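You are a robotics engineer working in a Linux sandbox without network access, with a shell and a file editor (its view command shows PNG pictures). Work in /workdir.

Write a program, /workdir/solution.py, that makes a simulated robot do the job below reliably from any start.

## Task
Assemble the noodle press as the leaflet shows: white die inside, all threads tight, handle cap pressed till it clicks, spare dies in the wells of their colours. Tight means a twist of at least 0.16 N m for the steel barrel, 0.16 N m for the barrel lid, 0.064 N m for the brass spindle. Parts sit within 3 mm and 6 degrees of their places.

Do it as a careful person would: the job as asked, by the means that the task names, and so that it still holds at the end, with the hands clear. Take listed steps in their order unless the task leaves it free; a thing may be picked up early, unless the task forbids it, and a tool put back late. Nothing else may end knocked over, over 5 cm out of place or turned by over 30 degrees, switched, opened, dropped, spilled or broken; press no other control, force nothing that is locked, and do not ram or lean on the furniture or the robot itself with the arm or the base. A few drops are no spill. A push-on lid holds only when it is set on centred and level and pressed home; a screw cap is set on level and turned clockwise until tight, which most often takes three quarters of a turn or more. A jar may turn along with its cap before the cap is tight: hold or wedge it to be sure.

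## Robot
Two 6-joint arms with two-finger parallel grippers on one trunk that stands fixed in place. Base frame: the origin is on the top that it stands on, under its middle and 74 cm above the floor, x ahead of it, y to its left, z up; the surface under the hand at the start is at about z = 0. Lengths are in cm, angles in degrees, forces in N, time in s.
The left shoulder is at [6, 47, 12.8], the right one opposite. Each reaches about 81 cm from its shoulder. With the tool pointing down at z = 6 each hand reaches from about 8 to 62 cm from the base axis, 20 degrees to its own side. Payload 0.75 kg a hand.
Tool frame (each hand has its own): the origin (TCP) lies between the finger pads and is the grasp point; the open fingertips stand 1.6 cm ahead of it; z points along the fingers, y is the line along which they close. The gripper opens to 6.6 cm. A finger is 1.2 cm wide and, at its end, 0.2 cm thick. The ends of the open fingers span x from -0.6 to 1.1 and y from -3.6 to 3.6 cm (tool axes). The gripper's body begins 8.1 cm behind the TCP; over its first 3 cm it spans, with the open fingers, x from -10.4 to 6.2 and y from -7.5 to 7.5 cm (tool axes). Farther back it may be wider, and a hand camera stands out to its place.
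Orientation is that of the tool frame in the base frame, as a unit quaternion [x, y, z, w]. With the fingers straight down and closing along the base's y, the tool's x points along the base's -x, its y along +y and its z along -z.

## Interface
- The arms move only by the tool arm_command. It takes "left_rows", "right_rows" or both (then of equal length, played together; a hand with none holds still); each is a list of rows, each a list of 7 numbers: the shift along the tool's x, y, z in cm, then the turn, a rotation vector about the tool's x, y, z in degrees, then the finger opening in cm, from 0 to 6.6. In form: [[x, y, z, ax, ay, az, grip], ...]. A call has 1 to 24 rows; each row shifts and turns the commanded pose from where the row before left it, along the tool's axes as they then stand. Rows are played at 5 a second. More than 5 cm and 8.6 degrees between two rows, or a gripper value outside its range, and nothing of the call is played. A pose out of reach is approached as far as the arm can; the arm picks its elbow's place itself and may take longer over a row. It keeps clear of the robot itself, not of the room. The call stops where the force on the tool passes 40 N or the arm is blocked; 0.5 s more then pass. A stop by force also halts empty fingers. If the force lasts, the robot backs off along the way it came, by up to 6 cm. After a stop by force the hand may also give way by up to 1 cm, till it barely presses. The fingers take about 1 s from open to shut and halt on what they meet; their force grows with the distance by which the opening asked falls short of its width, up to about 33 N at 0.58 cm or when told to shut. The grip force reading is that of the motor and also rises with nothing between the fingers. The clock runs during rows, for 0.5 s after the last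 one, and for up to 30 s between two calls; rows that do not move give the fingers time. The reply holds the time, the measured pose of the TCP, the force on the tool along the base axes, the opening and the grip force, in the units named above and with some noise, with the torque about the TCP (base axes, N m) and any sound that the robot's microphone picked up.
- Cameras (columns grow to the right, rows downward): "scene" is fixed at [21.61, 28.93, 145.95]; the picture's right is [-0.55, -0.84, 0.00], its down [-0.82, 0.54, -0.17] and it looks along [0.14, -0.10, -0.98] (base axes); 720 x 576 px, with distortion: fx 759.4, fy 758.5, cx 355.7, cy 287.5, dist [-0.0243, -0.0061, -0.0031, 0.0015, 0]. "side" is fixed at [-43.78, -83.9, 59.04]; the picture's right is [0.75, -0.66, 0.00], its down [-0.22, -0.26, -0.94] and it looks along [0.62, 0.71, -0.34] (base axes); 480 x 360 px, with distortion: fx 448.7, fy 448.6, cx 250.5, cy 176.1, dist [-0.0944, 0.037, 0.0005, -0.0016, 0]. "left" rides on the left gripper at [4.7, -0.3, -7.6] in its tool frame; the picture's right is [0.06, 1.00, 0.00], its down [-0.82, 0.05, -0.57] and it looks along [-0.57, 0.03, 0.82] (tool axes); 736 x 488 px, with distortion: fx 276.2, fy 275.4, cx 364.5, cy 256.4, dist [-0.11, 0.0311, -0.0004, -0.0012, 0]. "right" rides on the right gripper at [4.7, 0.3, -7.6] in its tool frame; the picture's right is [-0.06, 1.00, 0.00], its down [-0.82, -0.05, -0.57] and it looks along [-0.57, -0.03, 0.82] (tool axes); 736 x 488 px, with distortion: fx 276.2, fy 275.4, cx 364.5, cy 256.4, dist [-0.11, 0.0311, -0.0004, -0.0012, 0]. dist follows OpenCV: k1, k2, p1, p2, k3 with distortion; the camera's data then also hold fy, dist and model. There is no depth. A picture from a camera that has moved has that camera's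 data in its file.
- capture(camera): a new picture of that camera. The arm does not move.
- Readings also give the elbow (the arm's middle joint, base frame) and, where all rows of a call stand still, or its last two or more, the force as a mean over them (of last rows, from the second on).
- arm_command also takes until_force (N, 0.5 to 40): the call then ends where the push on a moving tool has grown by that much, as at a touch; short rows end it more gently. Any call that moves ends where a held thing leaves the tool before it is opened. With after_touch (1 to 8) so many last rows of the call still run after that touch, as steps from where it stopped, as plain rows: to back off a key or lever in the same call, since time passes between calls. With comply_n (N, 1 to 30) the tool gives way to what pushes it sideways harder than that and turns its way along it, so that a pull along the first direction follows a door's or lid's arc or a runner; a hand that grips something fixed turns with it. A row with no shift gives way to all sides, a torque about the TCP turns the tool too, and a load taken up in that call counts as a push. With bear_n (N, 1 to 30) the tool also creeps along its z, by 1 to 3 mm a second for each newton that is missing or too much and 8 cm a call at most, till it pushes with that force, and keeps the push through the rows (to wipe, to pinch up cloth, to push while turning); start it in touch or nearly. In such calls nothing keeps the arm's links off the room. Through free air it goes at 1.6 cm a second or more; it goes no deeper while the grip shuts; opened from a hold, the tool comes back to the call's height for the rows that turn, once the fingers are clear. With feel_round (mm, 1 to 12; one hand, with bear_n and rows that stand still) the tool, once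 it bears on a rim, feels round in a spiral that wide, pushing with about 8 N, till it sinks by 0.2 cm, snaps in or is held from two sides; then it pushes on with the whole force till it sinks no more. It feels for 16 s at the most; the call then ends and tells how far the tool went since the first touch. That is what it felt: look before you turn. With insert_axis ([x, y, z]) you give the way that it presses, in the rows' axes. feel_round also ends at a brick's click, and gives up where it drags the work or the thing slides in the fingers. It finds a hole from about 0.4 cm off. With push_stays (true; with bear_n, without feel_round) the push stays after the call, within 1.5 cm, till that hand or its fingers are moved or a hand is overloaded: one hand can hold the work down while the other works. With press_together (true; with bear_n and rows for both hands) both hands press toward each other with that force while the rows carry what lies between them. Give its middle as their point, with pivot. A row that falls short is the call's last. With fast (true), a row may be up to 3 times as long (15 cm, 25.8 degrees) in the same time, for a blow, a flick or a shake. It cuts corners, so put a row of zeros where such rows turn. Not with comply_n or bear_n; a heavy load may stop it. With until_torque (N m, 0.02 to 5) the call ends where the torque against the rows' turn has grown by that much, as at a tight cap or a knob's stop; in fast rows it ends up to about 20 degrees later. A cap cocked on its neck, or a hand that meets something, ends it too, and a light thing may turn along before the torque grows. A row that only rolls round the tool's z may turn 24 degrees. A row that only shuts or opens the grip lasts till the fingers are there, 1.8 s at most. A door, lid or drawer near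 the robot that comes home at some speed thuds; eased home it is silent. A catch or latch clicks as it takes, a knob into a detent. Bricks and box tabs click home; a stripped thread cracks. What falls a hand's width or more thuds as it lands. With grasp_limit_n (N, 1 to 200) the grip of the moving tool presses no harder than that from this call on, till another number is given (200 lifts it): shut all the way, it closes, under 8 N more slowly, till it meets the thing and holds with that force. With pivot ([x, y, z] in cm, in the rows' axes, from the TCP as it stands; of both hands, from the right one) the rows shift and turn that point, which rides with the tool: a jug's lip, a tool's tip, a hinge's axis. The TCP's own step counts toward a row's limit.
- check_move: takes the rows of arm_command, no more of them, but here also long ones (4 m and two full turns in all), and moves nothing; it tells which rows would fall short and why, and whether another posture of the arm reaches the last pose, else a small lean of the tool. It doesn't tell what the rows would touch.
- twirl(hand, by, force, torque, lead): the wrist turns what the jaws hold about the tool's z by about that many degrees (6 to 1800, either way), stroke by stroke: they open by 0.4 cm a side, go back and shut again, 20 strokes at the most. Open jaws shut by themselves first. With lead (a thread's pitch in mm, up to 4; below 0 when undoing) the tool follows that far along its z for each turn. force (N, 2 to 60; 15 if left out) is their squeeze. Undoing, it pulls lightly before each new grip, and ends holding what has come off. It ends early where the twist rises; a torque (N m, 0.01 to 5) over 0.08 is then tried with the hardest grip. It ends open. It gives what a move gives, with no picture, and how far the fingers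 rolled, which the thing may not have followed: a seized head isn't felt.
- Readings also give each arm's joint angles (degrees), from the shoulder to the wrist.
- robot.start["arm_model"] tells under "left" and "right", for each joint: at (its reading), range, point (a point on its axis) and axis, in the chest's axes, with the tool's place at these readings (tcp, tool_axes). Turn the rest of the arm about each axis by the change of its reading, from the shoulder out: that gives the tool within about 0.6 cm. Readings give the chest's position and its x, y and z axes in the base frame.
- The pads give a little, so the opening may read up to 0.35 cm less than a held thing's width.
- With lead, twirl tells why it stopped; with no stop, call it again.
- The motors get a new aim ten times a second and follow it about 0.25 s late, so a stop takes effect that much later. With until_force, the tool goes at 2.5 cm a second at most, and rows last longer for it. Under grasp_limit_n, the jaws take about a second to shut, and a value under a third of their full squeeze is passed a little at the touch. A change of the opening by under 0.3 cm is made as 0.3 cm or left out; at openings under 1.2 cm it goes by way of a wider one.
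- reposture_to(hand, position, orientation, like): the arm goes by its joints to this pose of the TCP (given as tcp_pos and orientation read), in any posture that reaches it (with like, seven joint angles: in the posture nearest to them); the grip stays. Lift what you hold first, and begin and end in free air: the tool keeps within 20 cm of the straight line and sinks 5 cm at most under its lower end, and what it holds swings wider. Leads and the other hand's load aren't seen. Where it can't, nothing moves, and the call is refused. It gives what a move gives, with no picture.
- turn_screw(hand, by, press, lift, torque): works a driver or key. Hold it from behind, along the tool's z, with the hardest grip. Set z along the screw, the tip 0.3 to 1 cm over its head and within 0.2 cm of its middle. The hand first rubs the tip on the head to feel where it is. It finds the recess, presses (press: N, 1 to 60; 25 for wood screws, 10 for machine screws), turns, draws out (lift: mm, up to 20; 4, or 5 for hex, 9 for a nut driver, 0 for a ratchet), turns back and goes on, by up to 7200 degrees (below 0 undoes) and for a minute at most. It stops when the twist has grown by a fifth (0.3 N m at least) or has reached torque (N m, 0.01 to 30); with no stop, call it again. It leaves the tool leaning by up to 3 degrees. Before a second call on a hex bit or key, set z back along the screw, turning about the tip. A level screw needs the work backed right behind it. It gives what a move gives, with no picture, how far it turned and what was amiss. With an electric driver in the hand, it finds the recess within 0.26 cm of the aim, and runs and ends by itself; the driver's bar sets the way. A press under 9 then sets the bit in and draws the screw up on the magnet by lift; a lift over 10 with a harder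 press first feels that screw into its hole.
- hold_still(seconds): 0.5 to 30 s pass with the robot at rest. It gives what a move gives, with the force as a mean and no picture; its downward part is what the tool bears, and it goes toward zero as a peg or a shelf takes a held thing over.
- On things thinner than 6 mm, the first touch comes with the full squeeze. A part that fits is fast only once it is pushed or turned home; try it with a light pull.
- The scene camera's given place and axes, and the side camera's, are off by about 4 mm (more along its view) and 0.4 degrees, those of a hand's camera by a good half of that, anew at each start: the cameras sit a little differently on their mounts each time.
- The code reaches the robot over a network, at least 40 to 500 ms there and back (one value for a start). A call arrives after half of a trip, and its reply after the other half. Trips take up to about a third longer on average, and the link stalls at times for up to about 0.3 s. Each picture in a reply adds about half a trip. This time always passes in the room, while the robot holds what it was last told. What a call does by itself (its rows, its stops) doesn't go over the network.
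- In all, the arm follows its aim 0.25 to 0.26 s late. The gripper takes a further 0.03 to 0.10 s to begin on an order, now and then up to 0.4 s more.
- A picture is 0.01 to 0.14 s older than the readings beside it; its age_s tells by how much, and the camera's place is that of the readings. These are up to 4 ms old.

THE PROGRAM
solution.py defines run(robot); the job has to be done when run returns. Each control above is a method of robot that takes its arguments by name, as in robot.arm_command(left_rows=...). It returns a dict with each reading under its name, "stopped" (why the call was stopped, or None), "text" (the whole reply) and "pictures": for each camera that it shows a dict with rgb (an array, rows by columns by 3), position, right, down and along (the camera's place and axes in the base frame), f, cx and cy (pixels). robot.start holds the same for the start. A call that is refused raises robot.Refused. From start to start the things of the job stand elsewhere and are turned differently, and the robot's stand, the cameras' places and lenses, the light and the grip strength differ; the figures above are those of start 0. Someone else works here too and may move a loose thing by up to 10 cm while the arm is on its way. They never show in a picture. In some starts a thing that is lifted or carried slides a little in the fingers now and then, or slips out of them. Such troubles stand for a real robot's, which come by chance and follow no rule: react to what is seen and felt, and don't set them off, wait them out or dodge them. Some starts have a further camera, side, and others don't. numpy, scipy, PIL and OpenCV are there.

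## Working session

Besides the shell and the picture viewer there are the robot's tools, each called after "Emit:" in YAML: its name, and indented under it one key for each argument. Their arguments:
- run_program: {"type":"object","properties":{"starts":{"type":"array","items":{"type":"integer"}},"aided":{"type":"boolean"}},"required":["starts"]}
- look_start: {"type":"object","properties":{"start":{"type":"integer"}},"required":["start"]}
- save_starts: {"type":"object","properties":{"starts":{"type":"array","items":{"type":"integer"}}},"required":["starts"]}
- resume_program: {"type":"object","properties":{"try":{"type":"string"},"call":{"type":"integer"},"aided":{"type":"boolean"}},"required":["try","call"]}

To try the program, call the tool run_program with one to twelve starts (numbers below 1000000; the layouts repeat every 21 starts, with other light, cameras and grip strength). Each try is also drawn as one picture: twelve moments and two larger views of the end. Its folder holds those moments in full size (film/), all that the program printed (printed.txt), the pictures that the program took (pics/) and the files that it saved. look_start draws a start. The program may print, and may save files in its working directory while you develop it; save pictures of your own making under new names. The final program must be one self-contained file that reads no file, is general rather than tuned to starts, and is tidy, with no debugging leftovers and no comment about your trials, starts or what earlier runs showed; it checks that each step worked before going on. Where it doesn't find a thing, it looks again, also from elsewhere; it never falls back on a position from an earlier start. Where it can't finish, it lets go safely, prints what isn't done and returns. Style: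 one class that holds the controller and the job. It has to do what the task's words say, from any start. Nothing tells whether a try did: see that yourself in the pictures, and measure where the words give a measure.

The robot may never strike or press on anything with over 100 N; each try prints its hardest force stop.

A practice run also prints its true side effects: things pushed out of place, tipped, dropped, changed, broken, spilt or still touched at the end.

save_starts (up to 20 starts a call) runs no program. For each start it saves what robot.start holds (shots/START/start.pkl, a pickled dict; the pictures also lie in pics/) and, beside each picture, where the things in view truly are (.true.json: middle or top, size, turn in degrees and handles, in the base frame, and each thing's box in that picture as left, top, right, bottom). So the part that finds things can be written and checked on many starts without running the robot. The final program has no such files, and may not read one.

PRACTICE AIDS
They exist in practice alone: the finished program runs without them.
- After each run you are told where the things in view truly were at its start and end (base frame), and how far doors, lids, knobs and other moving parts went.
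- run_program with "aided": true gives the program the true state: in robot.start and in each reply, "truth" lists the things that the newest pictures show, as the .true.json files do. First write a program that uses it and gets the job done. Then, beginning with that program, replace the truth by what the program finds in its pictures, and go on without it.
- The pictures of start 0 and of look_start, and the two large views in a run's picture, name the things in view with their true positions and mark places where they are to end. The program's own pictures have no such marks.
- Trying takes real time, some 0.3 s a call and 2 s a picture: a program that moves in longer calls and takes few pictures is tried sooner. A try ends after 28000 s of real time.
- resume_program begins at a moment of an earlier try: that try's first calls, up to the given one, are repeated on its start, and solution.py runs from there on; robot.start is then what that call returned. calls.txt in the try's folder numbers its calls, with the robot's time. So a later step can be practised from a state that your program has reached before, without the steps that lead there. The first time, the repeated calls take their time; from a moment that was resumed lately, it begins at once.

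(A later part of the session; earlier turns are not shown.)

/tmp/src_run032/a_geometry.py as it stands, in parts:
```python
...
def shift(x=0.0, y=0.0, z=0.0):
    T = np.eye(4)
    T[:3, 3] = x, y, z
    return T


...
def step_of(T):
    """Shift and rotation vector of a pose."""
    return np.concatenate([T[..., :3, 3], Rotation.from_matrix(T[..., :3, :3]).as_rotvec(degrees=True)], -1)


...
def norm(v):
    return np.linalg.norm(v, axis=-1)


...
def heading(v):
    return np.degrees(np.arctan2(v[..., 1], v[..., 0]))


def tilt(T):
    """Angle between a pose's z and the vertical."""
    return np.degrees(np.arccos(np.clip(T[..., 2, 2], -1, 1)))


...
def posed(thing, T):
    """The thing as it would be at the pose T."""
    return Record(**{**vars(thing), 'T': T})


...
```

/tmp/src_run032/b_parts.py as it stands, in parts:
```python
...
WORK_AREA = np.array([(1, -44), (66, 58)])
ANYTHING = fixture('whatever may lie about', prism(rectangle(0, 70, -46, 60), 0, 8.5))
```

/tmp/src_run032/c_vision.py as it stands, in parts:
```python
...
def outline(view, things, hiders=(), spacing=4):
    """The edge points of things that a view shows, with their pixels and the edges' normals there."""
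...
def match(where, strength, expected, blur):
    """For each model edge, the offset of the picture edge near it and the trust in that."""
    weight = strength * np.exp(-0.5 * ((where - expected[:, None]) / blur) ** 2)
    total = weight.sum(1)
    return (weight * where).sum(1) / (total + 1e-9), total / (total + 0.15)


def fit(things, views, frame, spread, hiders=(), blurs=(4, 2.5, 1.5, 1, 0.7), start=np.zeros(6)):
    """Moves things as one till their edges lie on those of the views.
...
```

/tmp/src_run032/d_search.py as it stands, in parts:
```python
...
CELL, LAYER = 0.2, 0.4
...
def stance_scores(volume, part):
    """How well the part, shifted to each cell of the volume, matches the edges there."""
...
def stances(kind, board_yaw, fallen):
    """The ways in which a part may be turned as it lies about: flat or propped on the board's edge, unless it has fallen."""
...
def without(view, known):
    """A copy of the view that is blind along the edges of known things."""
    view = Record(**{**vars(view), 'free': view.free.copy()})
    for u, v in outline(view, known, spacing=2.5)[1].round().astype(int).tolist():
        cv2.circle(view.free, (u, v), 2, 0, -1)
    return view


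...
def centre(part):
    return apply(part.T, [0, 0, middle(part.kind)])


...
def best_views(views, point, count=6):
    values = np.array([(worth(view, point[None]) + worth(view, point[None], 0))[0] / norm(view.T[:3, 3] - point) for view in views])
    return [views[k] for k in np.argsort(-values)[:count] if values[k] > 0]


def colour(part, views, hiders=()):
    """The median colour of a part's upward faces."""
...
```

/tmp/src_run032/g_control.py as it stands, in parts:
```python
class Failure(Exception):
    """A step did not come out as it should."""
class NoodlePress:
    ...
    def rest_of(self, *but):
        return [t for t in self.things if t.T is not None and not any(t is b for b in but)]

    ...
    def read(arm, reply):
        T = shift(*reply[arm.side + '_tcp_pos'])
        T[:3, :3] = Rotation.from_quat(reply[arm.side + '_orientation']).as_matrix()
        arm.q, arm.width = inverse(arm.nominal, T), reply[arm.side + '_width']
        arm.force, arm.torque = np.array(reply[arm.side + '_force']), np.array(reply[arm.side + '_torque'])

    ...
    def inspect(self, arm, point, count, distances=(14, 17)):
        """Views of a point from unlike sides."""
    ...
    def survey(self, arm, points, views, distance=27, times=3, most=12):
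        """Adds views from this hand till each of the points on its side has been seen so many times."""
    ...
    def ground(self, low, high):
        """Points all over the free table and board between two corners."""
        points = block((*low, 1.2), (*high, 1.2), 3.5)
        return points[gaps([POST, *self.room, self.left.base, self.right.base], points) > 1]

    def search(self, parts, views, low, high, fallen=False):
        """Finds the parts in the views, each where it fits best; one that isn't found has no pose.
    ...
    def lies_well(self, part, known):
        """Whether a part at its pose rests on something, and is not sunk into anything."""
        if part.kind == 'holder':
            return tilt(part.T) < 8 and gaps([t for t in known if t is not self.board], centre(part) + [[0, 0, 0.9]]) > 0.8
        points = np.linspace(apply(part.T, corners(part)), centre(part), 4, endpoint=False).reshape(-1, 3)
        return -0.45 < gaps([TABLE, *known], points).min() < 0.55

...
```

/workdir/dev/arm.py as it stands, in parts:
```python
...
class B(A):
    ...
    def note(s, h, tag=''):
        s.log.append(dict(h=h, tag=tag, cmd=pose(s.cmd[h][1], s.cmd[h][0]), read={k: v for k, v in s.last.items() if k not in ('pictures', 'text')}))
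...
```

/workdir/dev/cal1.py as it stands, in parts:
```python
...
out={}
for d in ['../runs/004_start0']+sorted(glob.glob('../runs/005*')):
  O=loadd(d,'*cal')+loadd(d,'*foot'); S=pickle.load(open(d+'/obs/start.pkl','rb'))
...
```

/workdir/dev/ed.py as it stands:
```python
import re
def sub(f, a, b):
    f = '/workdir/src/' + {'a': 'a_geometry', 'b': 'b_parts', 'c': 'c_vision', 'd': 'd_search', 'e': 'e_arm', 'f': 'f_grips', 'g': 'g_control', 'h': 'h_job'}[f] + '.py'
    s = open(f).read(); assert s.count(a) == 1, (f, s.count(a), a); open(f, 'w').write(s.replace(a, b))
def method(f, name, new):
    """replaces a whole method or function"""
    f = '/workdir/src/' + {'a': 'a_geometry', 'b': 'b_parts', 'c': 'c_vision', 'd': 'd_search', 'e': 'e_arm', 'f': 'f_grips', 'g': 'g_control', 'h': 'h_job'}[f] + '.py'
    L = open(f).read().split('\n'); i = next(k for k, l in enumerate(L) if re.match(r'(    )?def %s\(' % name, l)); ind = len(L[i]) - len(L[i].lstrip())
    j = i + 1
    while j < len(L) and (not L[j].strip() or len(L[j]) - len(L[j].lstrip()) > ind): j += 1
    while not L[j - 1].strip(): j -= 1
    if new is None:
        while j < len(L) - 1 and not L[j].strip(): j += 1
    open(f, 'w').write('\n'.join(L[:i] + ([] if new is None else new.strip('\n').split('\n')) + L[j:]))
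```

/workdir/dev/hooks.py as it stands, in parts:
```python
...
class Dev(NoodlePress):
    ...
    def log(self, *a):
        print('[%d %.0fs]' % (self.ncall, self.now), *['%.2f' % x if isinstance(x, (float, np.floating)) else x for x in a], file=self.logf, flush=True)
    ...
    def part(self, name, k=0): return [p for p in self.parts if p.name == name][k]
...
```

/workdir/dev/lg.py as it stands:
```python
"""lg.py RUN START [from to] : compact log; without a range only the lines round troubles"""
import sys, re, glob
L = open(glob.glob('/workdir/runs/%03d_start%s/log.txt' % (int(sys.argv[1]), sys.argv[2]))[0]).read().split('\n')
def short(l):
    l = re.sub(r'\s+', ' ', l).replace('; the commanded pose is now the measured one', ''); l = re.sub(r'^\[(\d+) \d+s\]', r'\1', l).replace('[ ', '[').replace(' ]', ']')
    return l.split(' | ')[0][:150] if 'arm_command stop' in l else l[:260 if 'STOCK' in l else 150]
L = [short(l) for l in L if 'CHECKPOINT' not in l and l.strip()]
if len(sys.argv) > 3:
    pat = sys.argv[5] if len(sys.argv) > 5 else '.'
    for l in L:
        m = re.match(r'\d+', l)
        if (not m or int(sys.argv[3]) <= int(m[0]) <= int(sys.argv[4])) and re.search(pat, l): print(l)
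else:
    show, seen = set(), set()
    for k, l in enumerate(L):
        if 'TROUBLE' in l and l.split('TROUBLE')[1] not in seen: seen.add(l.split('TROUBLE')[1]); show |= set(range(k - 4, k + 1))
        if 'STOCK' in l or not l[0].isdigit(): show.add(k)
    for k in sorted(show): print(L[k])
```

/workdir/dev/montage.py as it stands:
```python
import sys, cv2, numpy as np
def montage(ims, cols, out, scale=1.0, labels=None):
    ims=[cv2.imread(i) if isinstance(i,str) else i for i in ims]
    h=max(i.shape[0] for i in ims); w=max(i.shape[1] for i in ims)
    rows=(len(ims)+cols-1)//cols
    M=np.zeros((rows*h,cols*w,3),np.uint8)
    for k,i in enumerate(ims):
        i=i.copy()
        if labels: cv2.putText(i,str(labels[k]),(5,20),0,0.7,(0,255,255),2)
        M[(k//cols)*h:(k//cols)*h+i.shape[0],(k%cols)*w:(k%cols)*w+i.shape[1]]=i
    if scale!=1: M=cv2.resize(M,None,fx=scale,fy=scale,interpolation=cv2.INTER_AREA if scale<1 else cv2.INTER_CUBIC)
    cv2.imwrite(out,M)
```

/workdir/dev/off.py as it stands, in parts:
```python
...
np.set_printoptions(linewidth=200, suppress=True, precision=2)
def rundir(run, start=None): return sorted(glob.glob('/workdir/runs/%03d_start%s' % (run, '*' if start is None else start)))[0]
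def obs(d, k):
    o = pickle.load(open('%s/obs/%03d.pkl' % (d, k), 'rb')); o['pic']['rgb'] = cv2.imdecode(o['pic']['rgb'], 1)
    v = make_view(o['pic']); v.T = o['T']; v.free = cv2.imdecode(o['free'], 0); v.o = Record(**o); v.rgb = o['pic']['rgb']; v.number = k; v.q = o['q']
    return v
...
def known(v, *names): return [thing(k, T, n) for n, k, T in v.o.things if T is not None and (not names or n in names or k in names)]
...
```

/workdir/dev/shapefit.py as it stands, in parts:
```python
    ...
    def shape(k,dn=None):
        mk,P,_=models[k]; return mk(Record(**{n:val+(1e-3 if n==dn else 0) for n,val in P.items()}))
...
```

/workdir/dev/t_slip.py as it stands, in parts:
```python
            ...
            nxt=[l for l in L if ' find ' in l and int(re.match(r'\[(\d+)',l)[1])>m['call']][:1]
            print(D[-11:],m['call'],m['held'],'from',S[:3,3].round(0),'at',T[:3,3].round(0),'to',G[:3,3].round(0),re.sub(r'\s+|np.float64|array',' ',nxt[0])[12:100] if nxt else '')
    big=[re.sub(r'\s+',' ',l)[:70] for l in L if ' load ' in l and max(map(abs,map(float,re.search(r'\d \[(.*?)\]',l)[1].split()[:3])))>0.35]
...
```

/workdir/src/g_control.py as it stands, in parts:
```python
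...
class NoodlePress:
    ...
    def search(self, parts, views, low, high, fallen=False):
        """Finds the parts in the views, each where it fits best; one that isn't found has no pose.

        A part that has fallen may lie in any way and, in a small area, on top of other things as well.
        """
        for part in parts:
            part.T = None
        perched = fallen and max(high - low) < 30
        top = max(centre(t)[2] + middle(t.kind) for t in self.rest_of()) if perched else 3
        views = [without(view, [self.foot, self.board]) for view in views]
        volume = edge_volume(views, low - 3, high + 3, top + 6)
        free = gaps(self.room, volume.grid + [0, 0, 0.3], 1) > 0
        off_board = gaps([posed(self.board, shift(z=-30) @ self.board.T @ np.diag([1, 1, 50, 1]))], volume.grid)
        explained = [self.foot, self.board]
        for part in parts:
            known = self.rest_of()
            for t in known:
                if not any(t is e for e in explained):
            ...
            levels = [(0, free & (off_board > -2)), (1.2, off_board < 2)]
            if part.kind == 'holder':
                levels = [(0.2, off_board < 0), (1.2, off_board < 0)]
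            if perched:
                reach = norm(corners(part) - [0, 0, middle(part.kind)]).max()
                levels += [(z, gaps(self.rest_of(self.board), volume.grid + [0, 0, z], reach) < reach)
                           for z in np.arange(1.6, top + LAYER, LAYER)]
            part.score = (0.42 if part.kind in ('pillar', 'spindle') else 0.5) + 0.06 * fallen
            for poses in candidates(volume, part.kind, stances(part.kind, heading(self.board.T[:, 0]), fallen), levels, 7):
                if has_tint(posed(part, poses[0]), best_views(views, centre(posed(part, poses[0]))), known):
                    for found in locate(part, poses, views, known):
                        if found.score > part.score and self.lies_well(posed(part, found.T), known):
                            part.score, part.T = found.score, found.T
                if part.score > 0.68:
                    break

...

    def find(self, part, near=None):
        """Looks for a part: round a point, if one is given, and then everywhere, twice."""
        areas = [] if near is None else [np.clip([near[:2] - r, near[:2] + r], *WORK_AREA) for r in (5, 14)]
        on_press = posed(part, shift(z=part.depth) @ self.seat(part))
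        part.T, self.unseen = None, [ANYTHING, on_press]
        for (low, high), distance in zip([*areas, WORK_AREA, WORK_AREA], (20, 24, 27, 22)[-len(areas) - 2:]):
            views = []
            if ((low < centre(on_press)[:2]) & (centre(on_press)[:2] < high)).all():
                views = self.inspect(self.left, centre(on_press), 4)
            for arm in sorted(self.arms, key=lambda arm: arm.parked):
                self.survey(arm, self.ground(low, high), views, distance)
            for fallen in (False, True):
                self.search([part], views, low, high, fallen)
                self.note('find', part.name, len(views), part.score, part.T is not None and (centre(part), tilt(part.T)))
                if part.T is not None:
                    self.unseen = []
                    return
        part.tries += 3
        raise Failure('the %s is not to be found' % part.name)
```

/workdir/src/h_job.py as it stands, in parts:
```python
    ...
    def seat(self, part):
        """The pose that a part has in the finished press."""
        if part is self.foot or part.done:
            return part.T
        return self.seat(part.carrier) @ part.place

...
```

```bash
cd /workdir/dev && cat > /tmp/s1.py <<'EOF'
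from off import *
import re
rd=rundir(34,12145)
L=open(rd+'/log.txt').read().split('\n')
ids=[(int(re.match(r'\[(\d+)',l)[1]),int(l.split()[-1])) for l in L if ' view ' in l]
finds=sorted({int(re.match(r'\[(\d+)',l)[1]) for l in L if ' find ' in l}); cnt={int(re.match(r'\[(\d+)',l)[1]):int(l.split()[4]) for l in L if ' find ' in l}
d=Dev(None,rd+'/ck_144.pkl',log=False)
last=obs(rd,[n for c,n in ids if c>797][0]); true=[t for t in known(last,'pillar')]
true=min(true,key=lambda t:norm(centre(t)-[37,6.2,3.6])); print(step_of(true.T))
for c in finds:
    V=[obs(rd,n) for cc,n in ids if cc<=c][-cnt[c]:] if cnt[c]<13 else [obs(rd,n) for n in [n for cc,n in ids if cc<=c][-cnt[c]:]]
    K=[t for t in known(V[-1])]
    V2=[without(v,known(V[-1],'foot','board')) for v in V]
    p=centre(true); B=best_views(V2,p)
    f=fit([true],B,shift(*p),[.4,.4,.4,10,10,10],K)
    print(c,len(V),'score %.2f'%f.score,f.count,f.step,[ (round(fit([true],[v],shift(*p),[.1,.1,.1,2,2,2],K).score,2),len(outline(v,[true],K)[0])) for v in B])
EOF
PYTHONPATH=.:$PYTHONPATH python3 /tmp/s1.py 2>&1 | sed 's/np.float64//g' | cut -c1-220; sed -n 1,84p ../src/c_vision.py
```

```text
[  39.97    7.98    3.54  108.89   30.26 -110.44]
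176 6 score 0.65 105 [ 0.03 -0.13 -0.07  0.25 -0.4  -1.02] [((0.57), 65), ((0.72), 43)]
205 11 score 0.53 126 [ 0.06 -0.19  0.05  0.85 -1.51 -2.5 ] [((0.58), 46), ((0.54), 50), ((0.42), 11), ((0.43), 29)]
268 28 score 0.55 213 [ 0.01 -0.1  -0.07 -0.34  0.53 -1.03] [((0.61), 45), ((0.56), 29), (0, 0), ((0.45), 33), ((0.64), 62), ((0.61), 62)]
328 27 score 0.56 231 [ 0.02 -0.12  0.01  0.77 -1.28 -1.04] [((0.66), 47), ((0.64), 58), ((0.63), 29), ((0.51), 32), ((0.57), 43), ((0.41), 41)]
374 5 score 0.00 0 [0. 0. 0. 0. 0. 0.] []
392 8 score 0.00 0 [0. 0. 0. 0. 0. 0.] []
415 5 score 0.00 0 [0. 0. 0. 0. 0. 0.] []
432 8 score 0.00 0 [0. 0. 0. 0. 0. 0.] []
496 28 score 0.55 170 [-0.05 -0.01 -0.06  0.13 -0.2   0.27] [((0.67), 47), ((0.6), 30), ((0.45), 16), (0, 0), ((0.65), 64), ((0.51), 15)]
518 5 score 0.70 132 [ 0.01 -0.03 -0.05 -0.1   0.17  0.11] [((0.74), 56), ((0.68), 79)]
533 7 score 0.63 162 [-0.01 -0.03 -0.06 -0.33  0.54 -0.61] [((0.62), 44), ((0.69), 73), ((0.6), 47)]
596 28 score 0.55 251 [-0.01 -0.04 -0.02  0.4  -0.67 -0.74] [((0.6), 29), ((0.64), 65), ((0.58), 24), ((0.56), 61), ((0.54), 46), ((0.66), 37)]
656 27 score 0.61 194 [-0.04 -0.03 -0.01  0.38 -0.62 -0.07] [((0.61), 47), ((0.67), 53), ((0.58), 17), ((0.57), 34), ((0.66), 46)]
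674 6 score 0.59 137 [-0.03 -0.08  0.01  0.81 -1.37 -0.69] [((0.65), 65), ((0.63), 27), ((0.65), 46)]
703 11 score 0.59 97 [ 0.   -0.07  0.09  1.28 -2.18 -1.43] [((0.66), 47), ((0.56), 38), ((0.43), 15), (0, 0)]
766 28 score 0.54 251 [-0.01 -0.06  0.03  0.75 -1.26 -1.  ] [((0.6), 46), ((0.61), 28), ((0.32), 16), ((0.6), 64), ((0.63), 60), ((0.52), 43)]
781 5 score 0.72 128 [ 0.03 -0.04 -0.08 -0.15  0.25  0.09] [((0.75), 54), ((0.68), 78)]
797 8 score 0.62 186 [ 0.   -0.    0.   -0.03  0.05  0.09] [((0.64), 73), ((0.6), 53), ((0.62), 61)]


# ---------------------------------------------------------------- pictures

def make_view(picture):
    u, _, vt = np.linalg.svd(np.array([picture['right'], picture['down'], picture['along']], float).T)
    T = shift(*picture['position'])
    T[:3, :3] = u @ vt
    image = cv2.GaussianBlur(picture['rgb'].astype(np.float32), (0, 0), 0.6)
    return Record(T=T, image=image, free=np.ones(image.shape[:2], np.uint8),
                  focal=np.array([picture['f'], picture.get('fy', picture['f'])]),
                  centre=np.array([picture['cx'], picture['cy']]),
                  lens=np.array(picture.get('dist', np.zeros(5)), float))


def pixels(view, points):
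    """Where points of the base frame show in a view."""
    local = apply(inv(view.T), points)
    depth = np.maximum(local[..., 2], 1e-3)
    x, y = local[..., 0] / depth, local[..., 1] / depth
    k1, k2, p1, p2, k3 = view.lens
    r2 = np.minimum(x * x + y * y, 9)
    gain = 1 + r2 * (k1 + r2 * (k2 + r2 * k3))
    return np.stack([x * gain + 2 * p1 * x * y + p2 * (r2 + 2 * x * x),
                     y * gain + p1 * (r2 + 2 * y * y) + 2 * p2 * x * y], -1) * view.focal + view.centre


def shown(view, uv):
    """Which pixels lie in the picture and off the fingers."""
    size = np.array(view.free.shape[::-1])
    at = np.clip(uv, 0, size - 1).round().astype(int)
    return ((uv > 3) & (uv < size - 4)).all(-1) & (view.free[at[..., 1], at[..., 0]] > 0)


def worth(view, points, tall=4):
    """How well a view shows things that stand at these points: 1 from near and above, 0 not at all."""
    way = view.T[:3, 3] - points
    near = np.clip((48 - norm(way)) / 18, 0, 1)
    steep = np.clip((unit(way)[..., 2] - 0.55) / 0.25, 0, 1)
    return near * steep * shown(view, pixels(view, points)) * shown(view, pixels(view, points + [0, 0, tall]))


def sample(image, uv):
    return cv2.remap(image, np.clip(uv, -1e4, 1e4).astype(np.float32), None, cv2.INTER_CUBIC,
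                     borderMode=cv2.BORDER_REPLICATE)


def outline(view, things, hiders=(), spacing=4):
    """The edge points of things that a view shows, with their pixels and the edges' normals there."""
    eye = view.T[:3, 3]
    found = [edges(t, eye, spacing * norm(t.T[:3, 3] - eye) / view.focal[0]) for t in things]
    points, ways, off = (np.vstack(column) for column in zip(*found))
    uv = pixels(view, points)
    keep = shown(view, uv)
    keep[keep] = ~hidden([*things, *hiders], off[keep], eye)
    along = unit(pixels(view, points[keep] + 0.01 * ways[keep]) - uv[keep])
    return points[keep], uv[keep], np.stack([-along[:, 1], along[:, 0]], 1)


def edge_peaks(view, uv, normals, reach):
    """Offsets and strengths of the clearest picture edges along each normal."""
    offsets = np.arange(-reach - 1, reach + 1.1, 0.5)
    line = uv[:, None] + offsets[:, None] * normals[:, None]
    side = (normals[:, ::-1] * [1.2, -1.2])[:, None]
    left, middle, right = (sample(view.image, line + k * side) for k in (-1, 0, 1))
    mean = (left + middle + right) / 3
    across = np.sqrt(((mean[:, 2:] - mean[:, :-2]) ** 2).mean(2))
    along = np.sqrt(((right - left)[:, 2:-2] ** 2).mean(2)) / 2.4
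    a, b, c = across[:, :-2], across[:, 1:-1], across[:, 2:]
    peak = (b > a) & (b >= c)
    where = np.where(peak, offsets[2:-2] + 0.25 * (a - c) / np.minimum(a - 2 * b + c, -1e-6), 0)
    contrast = np.maximum(b - 1.5 * along, 0) / (2 + 0.03 * mean[:, 2:-2].mean(2))
    strength = peak * contrast ** 2 / (1 + contrast ** 2) * (1 + 0.15 * np.log1p(contrast))
    best = np.argsort(-strength, 1)[:, :4]
    return np.take_along_axis(where, best, 1), np.take_along_axis(strength, best, 1)


def match(where, strength, expected, blur):
    """For each model edge, the offset of the picture edge near it and the trust in that."""
    weight = strength * np.exp(-0.5 * ((where - expected[:, None]) / blur) ** 2)
    total = weight.sum(1)
    return (weight * where).sum(1) / (total + 1e-9), total / (total + 0.15)
```

```bash
cd /workdir/dev && cat > /tmp/s2.py <<'EOF'
from off import *
import re
rd=rundir(34,12145)
L=open(rd+'/log.txt').read().split('\n')
ids=[(int(re.match(r'\[(\d+)',l)[1]),int(l.split()[-1])) for l in L if ' view ' in l]
cnt={int(re.match(r'\[(\d+)',l)[1]):int(l.split()[4]) for l in L if ' find ' in l}
d=Dev(None,rd+'/ck_144.pkl',log=False)
last=obs(rd,[n for c,n in ids if c>797][0]); true=min(known(last,'pillar'),key=lambda t:norm(centre(t)-[37,6.2,3.6])); true.tint='steel'
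_c=candidates; _h=has_tint; _l=locate
def candidates(*a):
    r=_c(*a); print('  cands',[ '%.1f'%norm(centre(posed(true,p[0]))-centre(true)) for p in r], ['%.0f'%np.degrees(np.arccos(abs(p[0][:3,2]@true.T[:3,2]))) for p in r]); return r
def has_tint(p,v,k):
    r=_h(p,v,k); c=colour(p,v,k)+1
    if norm(centre(p)-centre(true))<2.5: print('  tint',r,c,norm(np.log([c[0]/c[2],c[1]/c[0]])))
    return r
def locate(part,poses,v,k):
    near=norm(centre(posed(part,poses[0]))-centre(true))<2.5
    r=_l(part,poses,v,k)
    if near: print('  loc',[('%.2f'%f.score,'%.1f'%norm(centre(posed(part,f.T))-centre(true)),bool(d.lies_well(posed(part,f.T),k))) for f in r[:5]])
    return r
for c,near,r in ((176,(42,-3.8),5),(205,(42,-3.8),14),(518,(31.4,19.8),5),(533,(31.4,19.8),14),(674,(42,-3.8),5),(703,(42,-3.8),14),(797,(31.4,19.8),14)):
    V=[obs(rd,n) for n in [n for cc,n in ids if cc<=c][-cnt[c]:]]
    for t,(n,k,T) in zip(d.things,V[-1].o.things): t.T=T
    print(c,len(V)); near=np.array(near); d.search([d.parts[1]],V,near-r,near+r,True)
EOF
PYTHONPATH=.:$PYTHONPATH python3 /tmp/s2.py 2>&1 | cut -c1-220
```

```text
176 6
205 11
518 5
533 7
674 6
703 11
797 8
```

```bash
cd /workdir/dev && sed -i 's/^for c,near,r in/import off; off.candidates=candidates; off.has_tint=has_tint; off.locate=locate\nfor c,near,r in/' /tmp/s2.py && PYTHONPATH=.:$PYTHONPATH python3 /tmp/s2.py 2>&1 | cut -c1-220
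```

```text
176 6
  cands ['12.2', '13.2', '3.8', '13.1', '15.8', '9.5', '15.2'] ['72', '72', '69', '71', '90', '69', '80']
205 11
  cands ['10.7', '11.2', '6.8', '2.7', '15.1', '16.9', '28.1'] ['72', '77', '89', '74', '89', '77', '89']
518 5
  cands ['19.1', '18.2', '19.9', '14.6', '14.6', '16.7', '18.1'] ['70', '85', '84', '70', '72', '72', '73']
533 7
  cands ['15.0', '29.6', '27.7', '15.4', '14.8', '29.5', '19.1'] ['71', '75', '86', '72', '71', '75', '79']
674 6
  cands ['18.8', '17.0', '14.9', '6.6', '6.1', '15.5', '16.8'] ['89', '89', '89', '71', '77', '89', '86']
703 11
  cands ['18.5', '16.3', '14.6', '27.0', '10.4', '14.8', '10.9'] ['81', '79', '75', '80', '69', '75', '72']
797 8
  cands ['28.8', '12.7', '12.7', '28.4', '12.1', '27.9', '0.2'] ['75', '81', '84', '69', '77', '70', '1']
  tint True [108.14 114.32 117.24] 0.09803935421986033
  loc [('0.63', '0.0', True), ('0.64', '0.0', True), ('0.47', '0.8', False), ('0.39', '0.1', True), ('0.66', '0.0', True)]
```

```bash
cd /workdir/dev && grep -c " find " ../runs/02[5-9]_*/log.txt ../runs/03*_*/log.txt | grep -v ":0" | sed 's/..\/runs\///; s/\/log.txt//' | tr '\n' ' '; echo; for s in "30 50" "30 53" "32 2050" "32 8104" "29 8"; do echo == $s; python3 lg.py $s 0 2000 ' find |TROUBLE' | cut -c1-110 | head -24; done
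```

```text
025_start10:2 025_start2:2 025_start4:3 025_start5:24 025_start6:1 025_start7:6 025_start8:19 026_start11:14 026_start13:2 026_start14:2 026_start15:1 026_start16:10 026_start5:1 026_start7:4 026_start8:6 026_start9:1 029_start11:2 029_start16:1 029_start17:3 029_start18:1 029_start20:4 029_start26:3 029_start28:1 029_start40:1 029_start8:17 030_start42:2 030_start43:2 030_start44:2 030_start46:1 030_start47:1 030_start49:1 030_start50:1 030_start51:2 030_start52:1 030_start53:1 032_start11135:1 032_start12145:20 032_start2050:3 032_start3059:1 032_start4068:2 032_start5077:1 032_start6086:1 032_start7095:1 032_start8104:7 034_start12145:33 
== 30 50
115 TROUBLE the left arm was stopped in row 4 (left hand): the held thing left the tool
124 find spindle 2 0.61 (array([62.17, 5.07, 1.24]), np.float64(90.76426834481325))
== 30 53
179 TROUBLE the left arm was stopped in row 6 (left hand): the held thing left the tool
192 find bridge 5 0.71 (array([38.18, 47.36, 1.76]), np.float64(13.35257454924987))
== 32 2050
142 TROUBLE the pillar does not sit in its place
166 find pillar 6 0.42 False
166 find pillar 6 0.71 (array([41.54, 2.73, 6.49]), np.float64(22.31860693358034))
365 TROUBLE the piston is not where it was
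377 find piston 5 0.77 (array([14.63, 30.46, 1.8]), np.float64(0.22596694760063016))
== 32 8104
215 TROUBLE the pillar has slid in the fingers
233 find pillar 5 0.58 (array([27.21, 24.49, 2.]), np.float64(89.41062170408529))
236 TROUBLE the pillar is not where it was
248 find pillar 5 0.54 (array([22.35, 17.82, 2.44]), np.float64(86.13819311167151))
302 TROUBLE the pillar does not sit in its place
326 find pillar 7 0.65 (array([41.14, -6.26, 1.97]), np.float64(89.31514673465085))
383 TROUBLE the pillar does not sit in its place
545 TROUBLE the left arm was stopped in row 7 (left hand): the held thing left the tool
559 find barrel 5 0.76 (array([15.63, 21.75, 3.55]), np.float64(17.8523136116596))
808 TROUBLE the fingers do not get round the spindle
820 find spindle 4 0.55 (array([50.85, 2.61, 2.42]), np.float64(89.79961344143207))
929 TROUBLE the spindle does not go into its place
958 find spindle 5 0.58 (array([23.09, 13.46, 2.41]), np.float64(89.9972698443033))
1350 find red die 28 0.83 (array([53.14, -24.01, 1.44]), np.float64(18.602915577713663))
== 29 8
213 TROUBLE the left arm was stopped in row 8 (left hand): the held thing left the tool
228 find bridge 6 0.77 (array([40.58, 43.91, 1.99]), np.float64(0.12373875813774915))
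235 TROUBLE the left arm was stopped in row 23 (left hand): the held thing left the tool
253 find bridge 6 0.50 False
253 find bridge 6 0.58 False
277 find bridge 10 0.50 False
277 find bridge 10 0.58 False
331 find bridge 24 0.50 False
331 find bridge 24 0.58 False
383 find bridge 24 0.50 False
383 find bridge 24 0.58 False
383 TROUBLE the bridge is not to be found
438 find bridge 24 0.50 False
438 find bridge 24 0.58 False
490 find bridge 24 0.50 False
490 find bridge 24 0.58 False
490 TROUBLE the bridge is not to be found
545 find bridge 24 0.50 False
545 find bridge 24 0.58 False
597 find bridge 24 0.50 False
597 find bridge 24 0.58 False
597 TROUBLE the bridge is not to be found
```

```bash
cd /workdir/dev && cat > t_find.py <<'EOF'
"""t_find.py run_start... : replays the logged local searches with the present code"""
from off import *
import re, os
for rd in [p for a in sys.argv[1:] for p in sorted(glob.glob('/workdir/runs/' + a))]:
    L = open(rd + '/log.txt').read().split('\n')
    if not any(' find ' in l for l in L): continue
    ids = [(int(re.match(r'\[(\d+)', l)[1]), int(l.split()[-1])) for l in L if ' view ' in l]
    cks = sorted(int(f.split('ck_')[1][:-4]) for f in glob.glob(rd + '/ck_[0-9]*.pkl'))
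    seen, step, ck0 = {}, 0, None
    for l in L:
        m = re.match(r'\[(\d+) \d+s\] find (.*?) (\d+) ([\d.]+) (.*)', l)
        if m: seen[int(m[1])] = m[2], int(m[3]), m[4], re.sub(r'array|np.float64|\s+|[()]', '', m[5])[:26]
    for c, (name, n, score, res) in seen.items():
        ck = max(k for k in cks if k < c); step = step + 1 if ck == ck0 else 0; ck0 = ck
        if n > 14 and not os.environ.get('ALL'): continue
        d = Dev(None, '%s/ck_%d.pkl' % (rd, ck), log=False); part = d.at_hand if d.at_hand.name == name else d.part(name)
        near = centre(posed(part, d.seat(part) if part.T is None else part.T))[:2]; r = (5, 14)[min(step, 1)]
        low, high = np.clip([near - r, near + r], *WORK_AREA) if n <= 14 else WORK_AREA
        V = [obs(rd, k) for k in [k for cc, k in ids if cc <= c][-n:]]
        for t, (_, _, T) in zip(d.things, V[-1].o.things): t.T = T
        t0 = time.time()
        for fallen in (False, True):
            d.search([part], V, low, high, fallen)
            if part.T is not None: break
        print(rd[14:], c, name, n, '| was', score, res, '| now %.2f' % part.score, part.T is not None and (centre(part).round(1).tolist(), round(float(tilt(part.T)))), '%.0fs' % (time.time() - t0), flush=True)
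EOF
cat > /tmp/e3.py <<'EOF'
from ed import *
sub('g', "views = [without(view, [self.foot, self.board]) for view in views]", "views = [without(view, self.rest_of()) for view in views]")
EOF
PYTHONPATH=.:$PYTHONPATH python3 /tmp/e3.py; timeout 560 python3 t_find.py '034_*' '032_*' 2>&1 | cut -c1-170
```

```text
034_start12145 176 pillar 6 | was 0.48 False | now 0.48 False 6s
034_start12145 205 pillar 11 | was 0.48 False | now 0.48 False 14s
034_start12145 374 pillar 5 | was 0.48 False | now 0.48 False 6s
034_start12145 392 pillar 8 | was 0.55 [45.46,-29.27,5.5],18.4870 | now 0.48 False 11s
034_start12145 415 pillar 5 | was 0.48 False | now 0.48 False 7s
034_start12145 432 pillar 8 | was 0.48 False | now 0.48 False 11s
034_start12145 518 pillar 5 | was 0.48 False | now 0.48 False 7s
034_start12145 533 pillar 7 | was 0.48 False | now 0.65 ([37.0, 6.2, 3.6], 89) 13s
034_start12145 674 pillar 6 | was 0.48 False | now 0.48 False 6s
034_start12145 703 pillar 11 | was 0.48 False | now 0.48 False 14s
034_start12145 781 pillar 5 | was 0.48 False | now 0.48 False 7s
034_start12145 797 pillar 8 | was 0.65 [37.02,6.2,3.59],89.189527 | now 0.66 ([37.0, 6.2, 3.6], 89) 5s
032_start11135 552 spindle 5 | was 0.62 [45.5,-29.31,2.43],90.1359 | now 0.62 ([45.5, -29.3, 2.4], 90) 3s
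032_start12145 169 pillar 6 | was 0.48 False | now 0.48 False 6s
032_start12145 197 pillar 11 | was 0.48 False | now 0.48 False 13s
032_start12145 339 pillar 6 | was 0.48 False | now 0.48 False 6s
032_start12145 366 pillar 10 | was 0.48 False | now 0.48 False 13s
032_start12145 443 pillar 5 | was 0.48 False | now 0.48 False 7s
032_start12145 458 pillar 7 | was 0.62 [37.04,6.09,3.6],88.648349 | now 0.61 ([37.0, 6.1, 3.6], 89) 3s
032_start12145 470 pillar 5 | was 0.65 [37.05,6.08,3.5],89.355675 | now 0.65 ([37.1, 6.1, 3.5], 90) 2s
032_start12145 481 pillar 5 | was 0.67 [37.04,6.08,3.49],88.83750 | now 0.67 ([37.0, 6.1, 3.5], 89) 3s
032_start12145 493 pillar 5 | was 0.65 [37.04,6.08,3.5],89.087341 | now 0.65 ([37.0, 6.1, 3.5], 89) 9s
032_start2050 166 pillar 6 | was 0.71 [41.54,2.73,6.49],22.31860 | now 0.73 ([41.5, 2.7, 6.5], 22) 8s
032_start2050 377 piston 5 | was 0.77 [14.63,30.46,1.8],0.225966 | now 0.77 ([14.6, 30.5, 1.8], 0) 1s
032_start3059 366 lid 4 | was 0.78 [52.19,-11.28,2.04],17.689 | now 0.78 ([52.2, -11.3, 2.0], 18) 1s
032_start4068 438 spindle 5 | was 0.51 [50.61,-17.21,2.45],91.685 | now 0.52 ([50.6, -17.2, 2.4], 92) 3s
032_start4068 726 cap 5 | was 0.71 [36.14,-17.52,1.88],0.6537 | now 0.71 ([36.1, -17.5, 1.9], 1) 1s
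032_start5077 99 bowl 5 | was 0.77 [37.14,34.99,3.2],0.285060 | now 0.77 ([37.1, 35.0, 3.2], 0) 0s
032_start6086 212 bridge 4 | was 0.73 [40.35,40.58,1.99],0.59930 | now 0.72 ([40.3, 40.6, 2.0], 1) 2s
032_start7095 99 bowl 5 | was 0.79 [45.58,36.83,3.2],0.143496 | now 0.79 ([45.6, 36.8, 3.2], 0) 0s
032_start8104 233 pillar 5 | was 0.58 [27.21,24.49,2.],89.410621 | now 0.48 False 5s
032_start8104 248 pillar 5 | was 0.54 [22.35,17.82,2.44],86.1381 | now 0.60 ([22.1, 18.0, 2.0], 88) 2s
032_start8104 326 pillar 7 | was 0.65 [41.14,-6.26,1.97],89.3151 | now 0.65 ([41.1, -6.3, 2.0], 89) 2s
032_start8104 559 barrel 5 | was 0.76 [15.63,21.75,3.55],17.8523 | now 0.76 ([15.6, 21.7, 3.6], 18) 1s
032_start8104 820 spindle 4 | was 0.55 [50.85,2.61,2.42],89.79961 | now 0.55 ([50.8, 2.6, 2.4], 90) 2s
032_start8104 958 spindle 5 | was 0.58 [23.09,13.46,2.41],89.9972 | now 0.48 False 15s
```

```bash
cd /workdir/dev && cat > /tmp/s3.py <<'EOF'
from off import *
import off, re
rd=rundir(34,12145)
L=open(rd+'/log.txt').read().split('\n')
ids=[(int(re.match(r'\[(\d+)',l)[1]),int(l.split()[-1])) for l in L if ' view ' in l]
cnt={int(re.match(r'\[(\d+)',l)[1]):int(l.split()[4]) for l in L if ' find ' in l}
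d=Dev(None,rd+'/ck_144.pkl',log=False)
last=obs(rd,[n for c,n in ids if c>797][0]); true=min(known(last,'pillar'),key=lambda t:norm(centre(t)-[37,6.2,3.6])); true.tint='steel'
_c=candidates; ims=[]
def cands(volume,kind,turns,levels,count):
    r=_c(volume,kind,turns,levels,count); g=volume.grid
    def sc(T):
        c=centre(posed(true,T)); i,j=np.unravel_index(norm(g[...,:2]-c[:2]).argmin(),g.shape[:2]); return stance_scores(volume,posed(true,shift(-c[0],-c[1])@T))[max(i-2,0):i+3,max(j-2,0):j+3].max()
    print('true %.2f'%sc(true.T),[(centre(posed(true,p[0])).round(0).tolist(),round(float(tilt(p[0]))),round(float(sc(p[0])),2)) for p in r[:5]])
    row=[]
    for z in (2.8,3.6,6):
        m=norm(volume.field[int(round(z/LAYER))].transpose(1,2,0)); im=cv2.cvtColor(np.uint8(np.clip(m*400,0,255)),cv2.COLOR_GRAY2BGR)
        for p,col in [(true.T,(0,255,0))]+[(p[0],(0,0,255)) for p in r]:
            c=(centre(posed(true,p))[:2]-g[0,0,:2])/CELL; cv2.circle(im,(int(c[1]),int(c[0])),2,col,-1)
        row.append(cv2.resize(im,(340,340)))
    ims.append(np.hstack(row)); return r
off.candidates=cands
for c,near,r in ((176,(42,-3.8),14),(205,(42,-3.8),14),(703,(42,-3.8),14)):
    V=[obs(rd,n) for n in [n for cc,n in ids if cc<=c][-cnt[c]:]]
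    for t,(n,k,T) in zip(d.things,V[-1].o.things): t.T=T
    print(c,len(V),d.seat(d.parts[1])[:3,3]); near=d.seat(d.parts[1])[:2,3]; d.search([d.parts[1]],V,near-r,near+r,True)
cv2.imwrite('/workdir/out/m.png',np.vstack(ims))
EOF
PYTHONPATH=.:$PYTHONPATH python3 /tmp/s3.py 2>&1 | cut -c1-260
```

```text
176 6 [41.72 -4.33  2.67]
true 0.21 [([37.0, 6.0, 4.0], 90, 0.26), ([48.0, 10.0, 9.0], 20, 0.26), ([46.0, 8.0, 9.0], 20, 0.26), ([34.0, -19.0, 9.0], 0, 0.25), ([46.0, 8.0, 9.0], 20, 0.24)]
205 11 [41.72 -4.33  2.67]
true 0.15 [([35.0, 5.0, 5.0], 20, 0.27), ([42.0, -7.0, 2.0], 90, 0.22), ([33.0, -6.0, 2.0], 90, 0.22), ([35.0, -7.0, 2.0], 90, 0.22), ([36.0, -13.0, 3.0], 90, 0.22)]
703 11 [41.74 -4.33  2.67]
true 0.17 [([35.0, 5.0, 5.0], 20, 0.26), ([36.0, -13.0, 2.0], 90, 0.25), ([51.0, 10.0, 8.0], 20, 0.22), ([33.0, -6.0, 2.0], 90, 0.21), ([43.0, -7.0, 2.0], 90, 0.21)]
```

View /workdir/out/m.png

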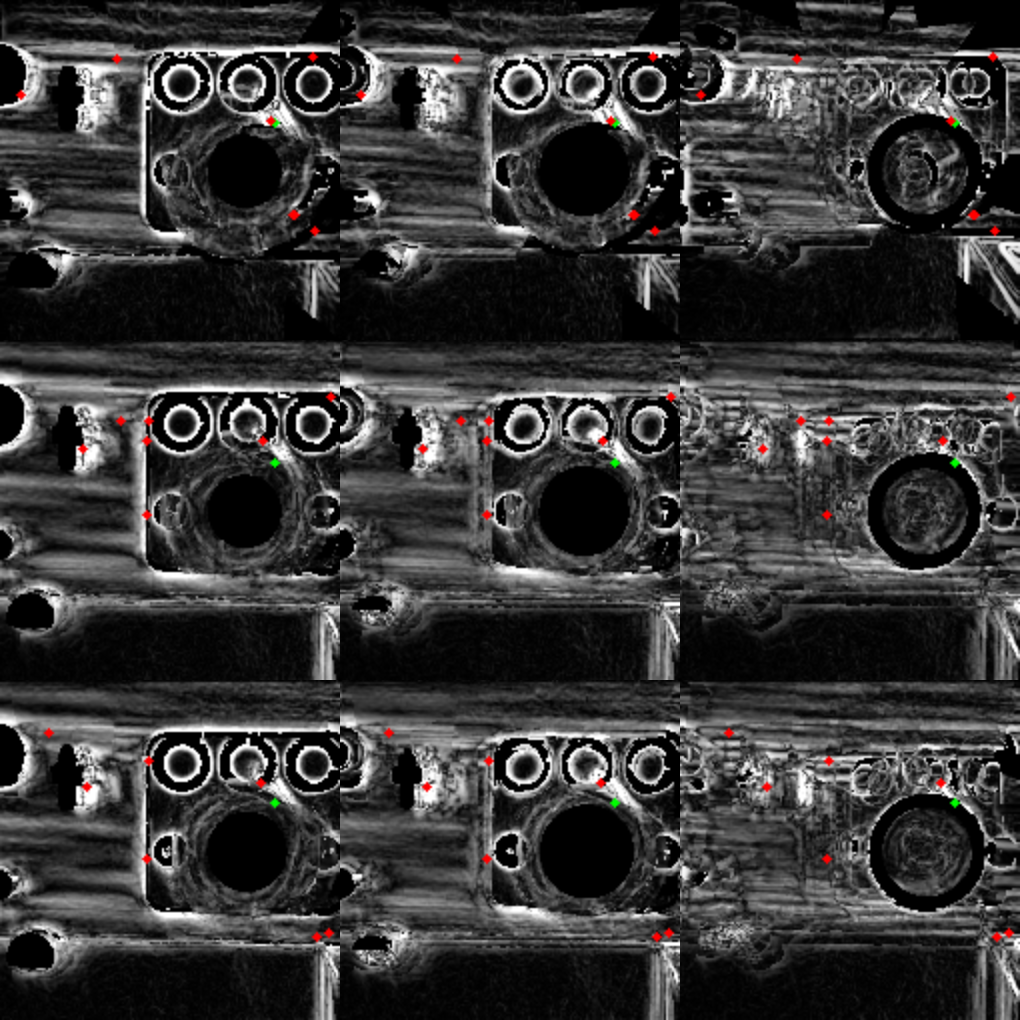

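```bash
cd /workdir/dev && cat > /tmp/s4.py <<'EOF'
from off import *
import off, re
rd=rundir(34,12145)
L=open(rd+'/log.txt').read().split('\n')
ids=[(int(re.match(r'\[(\d+)',l)[1]),int(l.split()[-1])) for l in L if ' view ' in l]
cnt={int(re.match(r'\[(\d+)',l)[1]):int(l.split()[4]) for l in L if ' find ' in l}
d=Dev(None,rd+'/ck_144.pkl',log=False)
last=obs(rd,[n for c,n in ids if c>797][0]); true=min(known(last,'pillar'),key=lambda t:norm(centre(t)-[37,6.2,3.6])); true.tint='steel'
_c=candidates; out=[]
def cands(volume,kind,turns,levels,count):
    r=_c(volume,kind,turns,levels,60)
    ok=[k for k,p in enumerate(r) if any(norm(centre(posed(true,T))-centre(true))<1.0 and abs(T[:3,2]@true.T[:3,2])>0.95 for T in p)]
    out.append(ok[0] if ok else None); return []
off.candidates=cands
_ev=edge_volume
def ev(views,*a):
    vs=[Record(**{**vars(v),'free':cv2.erode(v.free,np.ones((E,E),np.uint8))}) for v in views]
    return _ev(vs,*a)
off.edge_volume=ev
cases=[]
for c,near,r in ((176,(41.7,-4.3),14),(205,(41.7,-4.3),14),(533,(31.4,19.8),14),(674,(41.7,-4.3),14),(703,(41.7,-4.3),14),(797,(31.4,19.8),14)):
    cases.append(([obs(rd,n) for n in [n for cc,n in ids if cc<=c][-cnt[c]:]],np.array(near),r))
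for E in (1,3,5,7):
    out.clear()
    for V,near,r in cases:
        for t,(n,k,T) in zip(d.things,V[-1].o.things): t.T=T
        d.search([d.parts[1]],V,near-r,near+r,True)
    print(E,out,flush=True)
EOF
PYTHONPATH=.:$PYTHONPATH python3 /tmp/s4.py 2>&1 | cut -c1-260
```

```text
1 [2, 8, 0, 2, 26, 0]
3 [6, 6, 0, 4, None, 0]
5 [10, 9, 0, 3, None, 0]
7 [None, None, 0, 3, None, 0]
```

```bash
cd /workdir/dev && cat > /tmp/e4.py <<'EOF'
from ed import *
method('g', 'find', '''
    def find(self, part, near=None):
        """Looks for a part: round a point, if one is given, then everywhere, round the press, and everywhere from closer by."""
        press, on_press = self.foot.T[:3, 3], posed(part, shift(z=part.depth) @ self.seat(part))
        rounds = [] if near is None else [(near, 5, 20), (near, 14, 24)]
        part.T, self.unseen = None, [ANYTHING, on_press]
        for point, reach, distance in [*rounds, (press, 99, 27), (press, 14, 20), (press, 99, 22)]:
            (low, high), views = np.clip([point[:2] - reach, point[:2] + reach], *WORK_AREA), []
            if np.abs(centre(on_press) - point)[:2].max() < reach:
                views = self.inspect(self.left, centre(on_press), 4)
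            for arm in sorted(self.arms, key=lambda arm: arm.parked):
                self.survey(arm, self.ground(low, high), views, distance)
            for fallen in (False, True):
                self.search([part], views, low, high, fallen)
                self.note('find', part.name, len(views), part.score, part.T is not None and (centre(part), tilt(part.T)))
                if part.T is not None:
                    self.unseen = []
                    return
        part.tries += 3
        raise Failure('the %s is not to be found' % part.name)
''')
sub('g', """            for poses in candidates(volume, part.kind, stances(part.kind, heading(self.board.T[:, 0]), fallen), levels, 7):
""", """            turns = stances(part.kind, heading(self.board.T[:, 0]), fallen)
            for poses in candidates(volume, part.kind, turns, levels, 20 if fallen else 7):
""")
s=open('t_find.py').read()
s=s.replace("r = (5, 14)[min(step, 1)]\n","r = (5, 14)[min(step, 1)]\n        if res != 'False' and step == 0: near = np.array(res[1:].split(',')[:2], float) + 1\n")
open('t_find.py','w').write(s)
EOF
PYTHONPATH=.:$PYTHONPATH python3 /tmp/e4.py; (timeout 1500 python3 t_find.py '034_*' '032_*' > /tmp/tf1.txt 2>&1 &) ; timeout 570 python3 t_find.py '030_*' '029_*' > /tmp/tf2.txt 2>&1; cut -c1-150 /tmp/tf1.txt /tmp/tf2.txt | sed 's/_start/ /'
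```

```text
034 12145 176 pillar 6 | was 0.48 False | now 0.48 False 6s
034 12145 205 pillar 11 | was 0.48 False | now 0.48 False 16s
034 12145 374 pillar 5 | was 0.48 False | now 0.48 False 6s
034 12145 392 pillar 8 | was 0.55 [45.46,-29.27,5.5],18.4870 | now 0.48 False 13s
034 12145 415 pillar 5 | was 0.48 False | now 0.48 False 7s
034 12145 432 pillar 8 | was 0.48 False | now 0.48 False 12s
034 12145 518 pillar 5 | was 0.48 False | now 0.48 False 8s
034 12145 533 pillar 7 | was 0.48 False | now 0.65 ([37.0, 6.2, 3.6], 89) 16s
034 12145 674 pillar 6 | was 0.48 False | now 0.48 False 6s
030 42 384 lid 6 | was 0.72 [21.7,-8.54,2.23],1.055395 | now 0.72 ([21.7, -8.5, 2.2], 1) 1s
030 42 724 cap 5 | was 0.76 [30.15,-12.14,1.92],0.4022 | now 0.77 ([30.2, -12.1, 1.9], 0) 0s
030 43 101 bowl 5 | was 0.77 [43.02,31.49,3.19],0.15642 | now 0.77 ([43.0, 31.5, 3.2], 0) 0s
030 43 711 cap 4 | was 0.76 [31.95,-10.29,1.92],0.9127 | now 0.76 ([31.9, -10.3, 1.9], 0) 1s
030 44 457 spindle 5 | was 0.53 [30.71,-13.06,2.45],90.899 | now 0.53 ([30.7, -13.1, 2.5], 91) 3s
030 44 495 spindle 5 | was 0.54 [19.34,17.07,2.42],90.9256 | now 0.54 ([19.3, 17.1, 2.4], 91) 3s
030 46 471 spindle 7 | was 0.46 [12.53,6.87,1.05],88.40473 | now 0.46 ([12.5, 6.9, 1.0], 89) 3s
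030 47 508 spindle 5 | was 0.62 [45.61,-29.26,2.47],89.280 | now 0.62 ([45.6, -29.3, 2.5], 89) 3s
030 49 515 spindle 5 | was 0.62 [34.36,-12.89,2.44],89.891 | now 0.62 ([34.4, -12.9, 2.4], 90) 1s
030 50 124 spindle 2 | was 0.61 [62.17,5.07,1.24],90.76426 | now 0.61 ([62.2, 5.1, 1.2], 90) 2s
030 51 309 white die 5 | was 0.86 [16.52,36.09,1.67],31.7189 | now 0.86 ([16.5, 36.1, 1.7], 32) 1s
030 51 423 piston 4 | was 0.75 [24.85,23.88,3.04],0.87639 | now 0.76 ([24.9, 23.9, 3.0], 1) 0s
030 52 453 spindle 5 | was 0.61 [45.78,-21.04,2.54],89.918 | now 0.61 ([45.8, -21.0, 2.5], 90) 3s
030 53 192 bridge 5 | was 0.71 [38.18,47.36,1.76],13.3525 | now 0.71 ([38.2, 47.4, 1.8], 13) 2s
029 11 99 bowl 5 | was 0.74 [38.64,33.92,3.15],0.33801 | now 0.75 ([38.6, 33.9, 3.1], 0) 1s
029 11 421 lid 5 | was 0.80 [25.96,12.87,2.25],0.55096 | now 0.80 ([26.0, 12.9, 2.3], 1) 1s
029 17 742 handle 5 | was 0.67 [48.06,-29.51,1.33],50.928 | now 0.67 ([48.1, -29.5, 1.3], 51) 3s
029 17 1017 yellow die 5 | was 0.83 [52.56,-4.56,1.52],23.4379 | now 0.83 ([52.6, -4.6, 1.5], 23) 1s
029 18 336 piston 5 | was 0.82 [13.07,32.91,1.84],0.42552 | now 0.75 ([13.0, 32.9, 1.8], 0) 1s
029 20 133 pillar 5 | was 0.69 [40.05,49.02,0.73],89.9793 | now 0.70 ([40.1, 49.0, 0.7], 90) 1s
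029 20 153 pillar 5 | was 0.70 [40.03,48.98,0.73],89.8539 | now 0.71 ([40.0, 49.0, 0.7], 90) 1s
029 20 543 spindle 5 | was 0.54 [40.17,-9.14,2.46],89.7635 | now 0.54 ([40.2, -9.1, 2.5], 90) 2s
029 20 973 green die 6 | was 0.86 [22.,-1.39,2.03],4.6993922 | now 0.84 ([22.0, -1.4, 2.0], 4) 1s
029 26 524 spindle 5 | was 0.54 [45.57,-29.14,2.53],89.072 | now 0.53 ([45.6, -29.1, 2.5], 89) 2s
029 26 1086 yellow die 6 | was 0.88 [32.76,-3.43,4.32],18.2320 | now 0.87 ([33.0, -3.1, 3.7], 24) 1s
029 26 1107 yellow die 6 | was 0.75 [32.87,-2.89,3.21],2.23819 | now 0.75 ([32.9, -2.9, 3.2], 3) 1s
029 28 500 spindle 5 | was 0.54 [34.32,-12.95,2.5],89.9661 | now 0.54 ([34.3, -13.0, 2.5], 90) 1s
029 40 724 cap 6 | was 0.70 [20.71,-5.22,1.87],0.39447 | now 0.70 ([20.7, -5.2, 1.9], 0) 1s
029 8 228 bridge 6 | was 0.77 [40.58,43.91,1.99],0.12373 | now 0.76 ([40.6, 43.9, 2.0], 0) 1s
029 8 253 bridge 6 | was 0.58 False | now 0.64 ([41.6, 8.4, 10.5], 0) 24s
029 8 277 bridge 10 | was 0.58 False | now 0.70 ([40.8, 8.4, 9.9], 11) 30s
```

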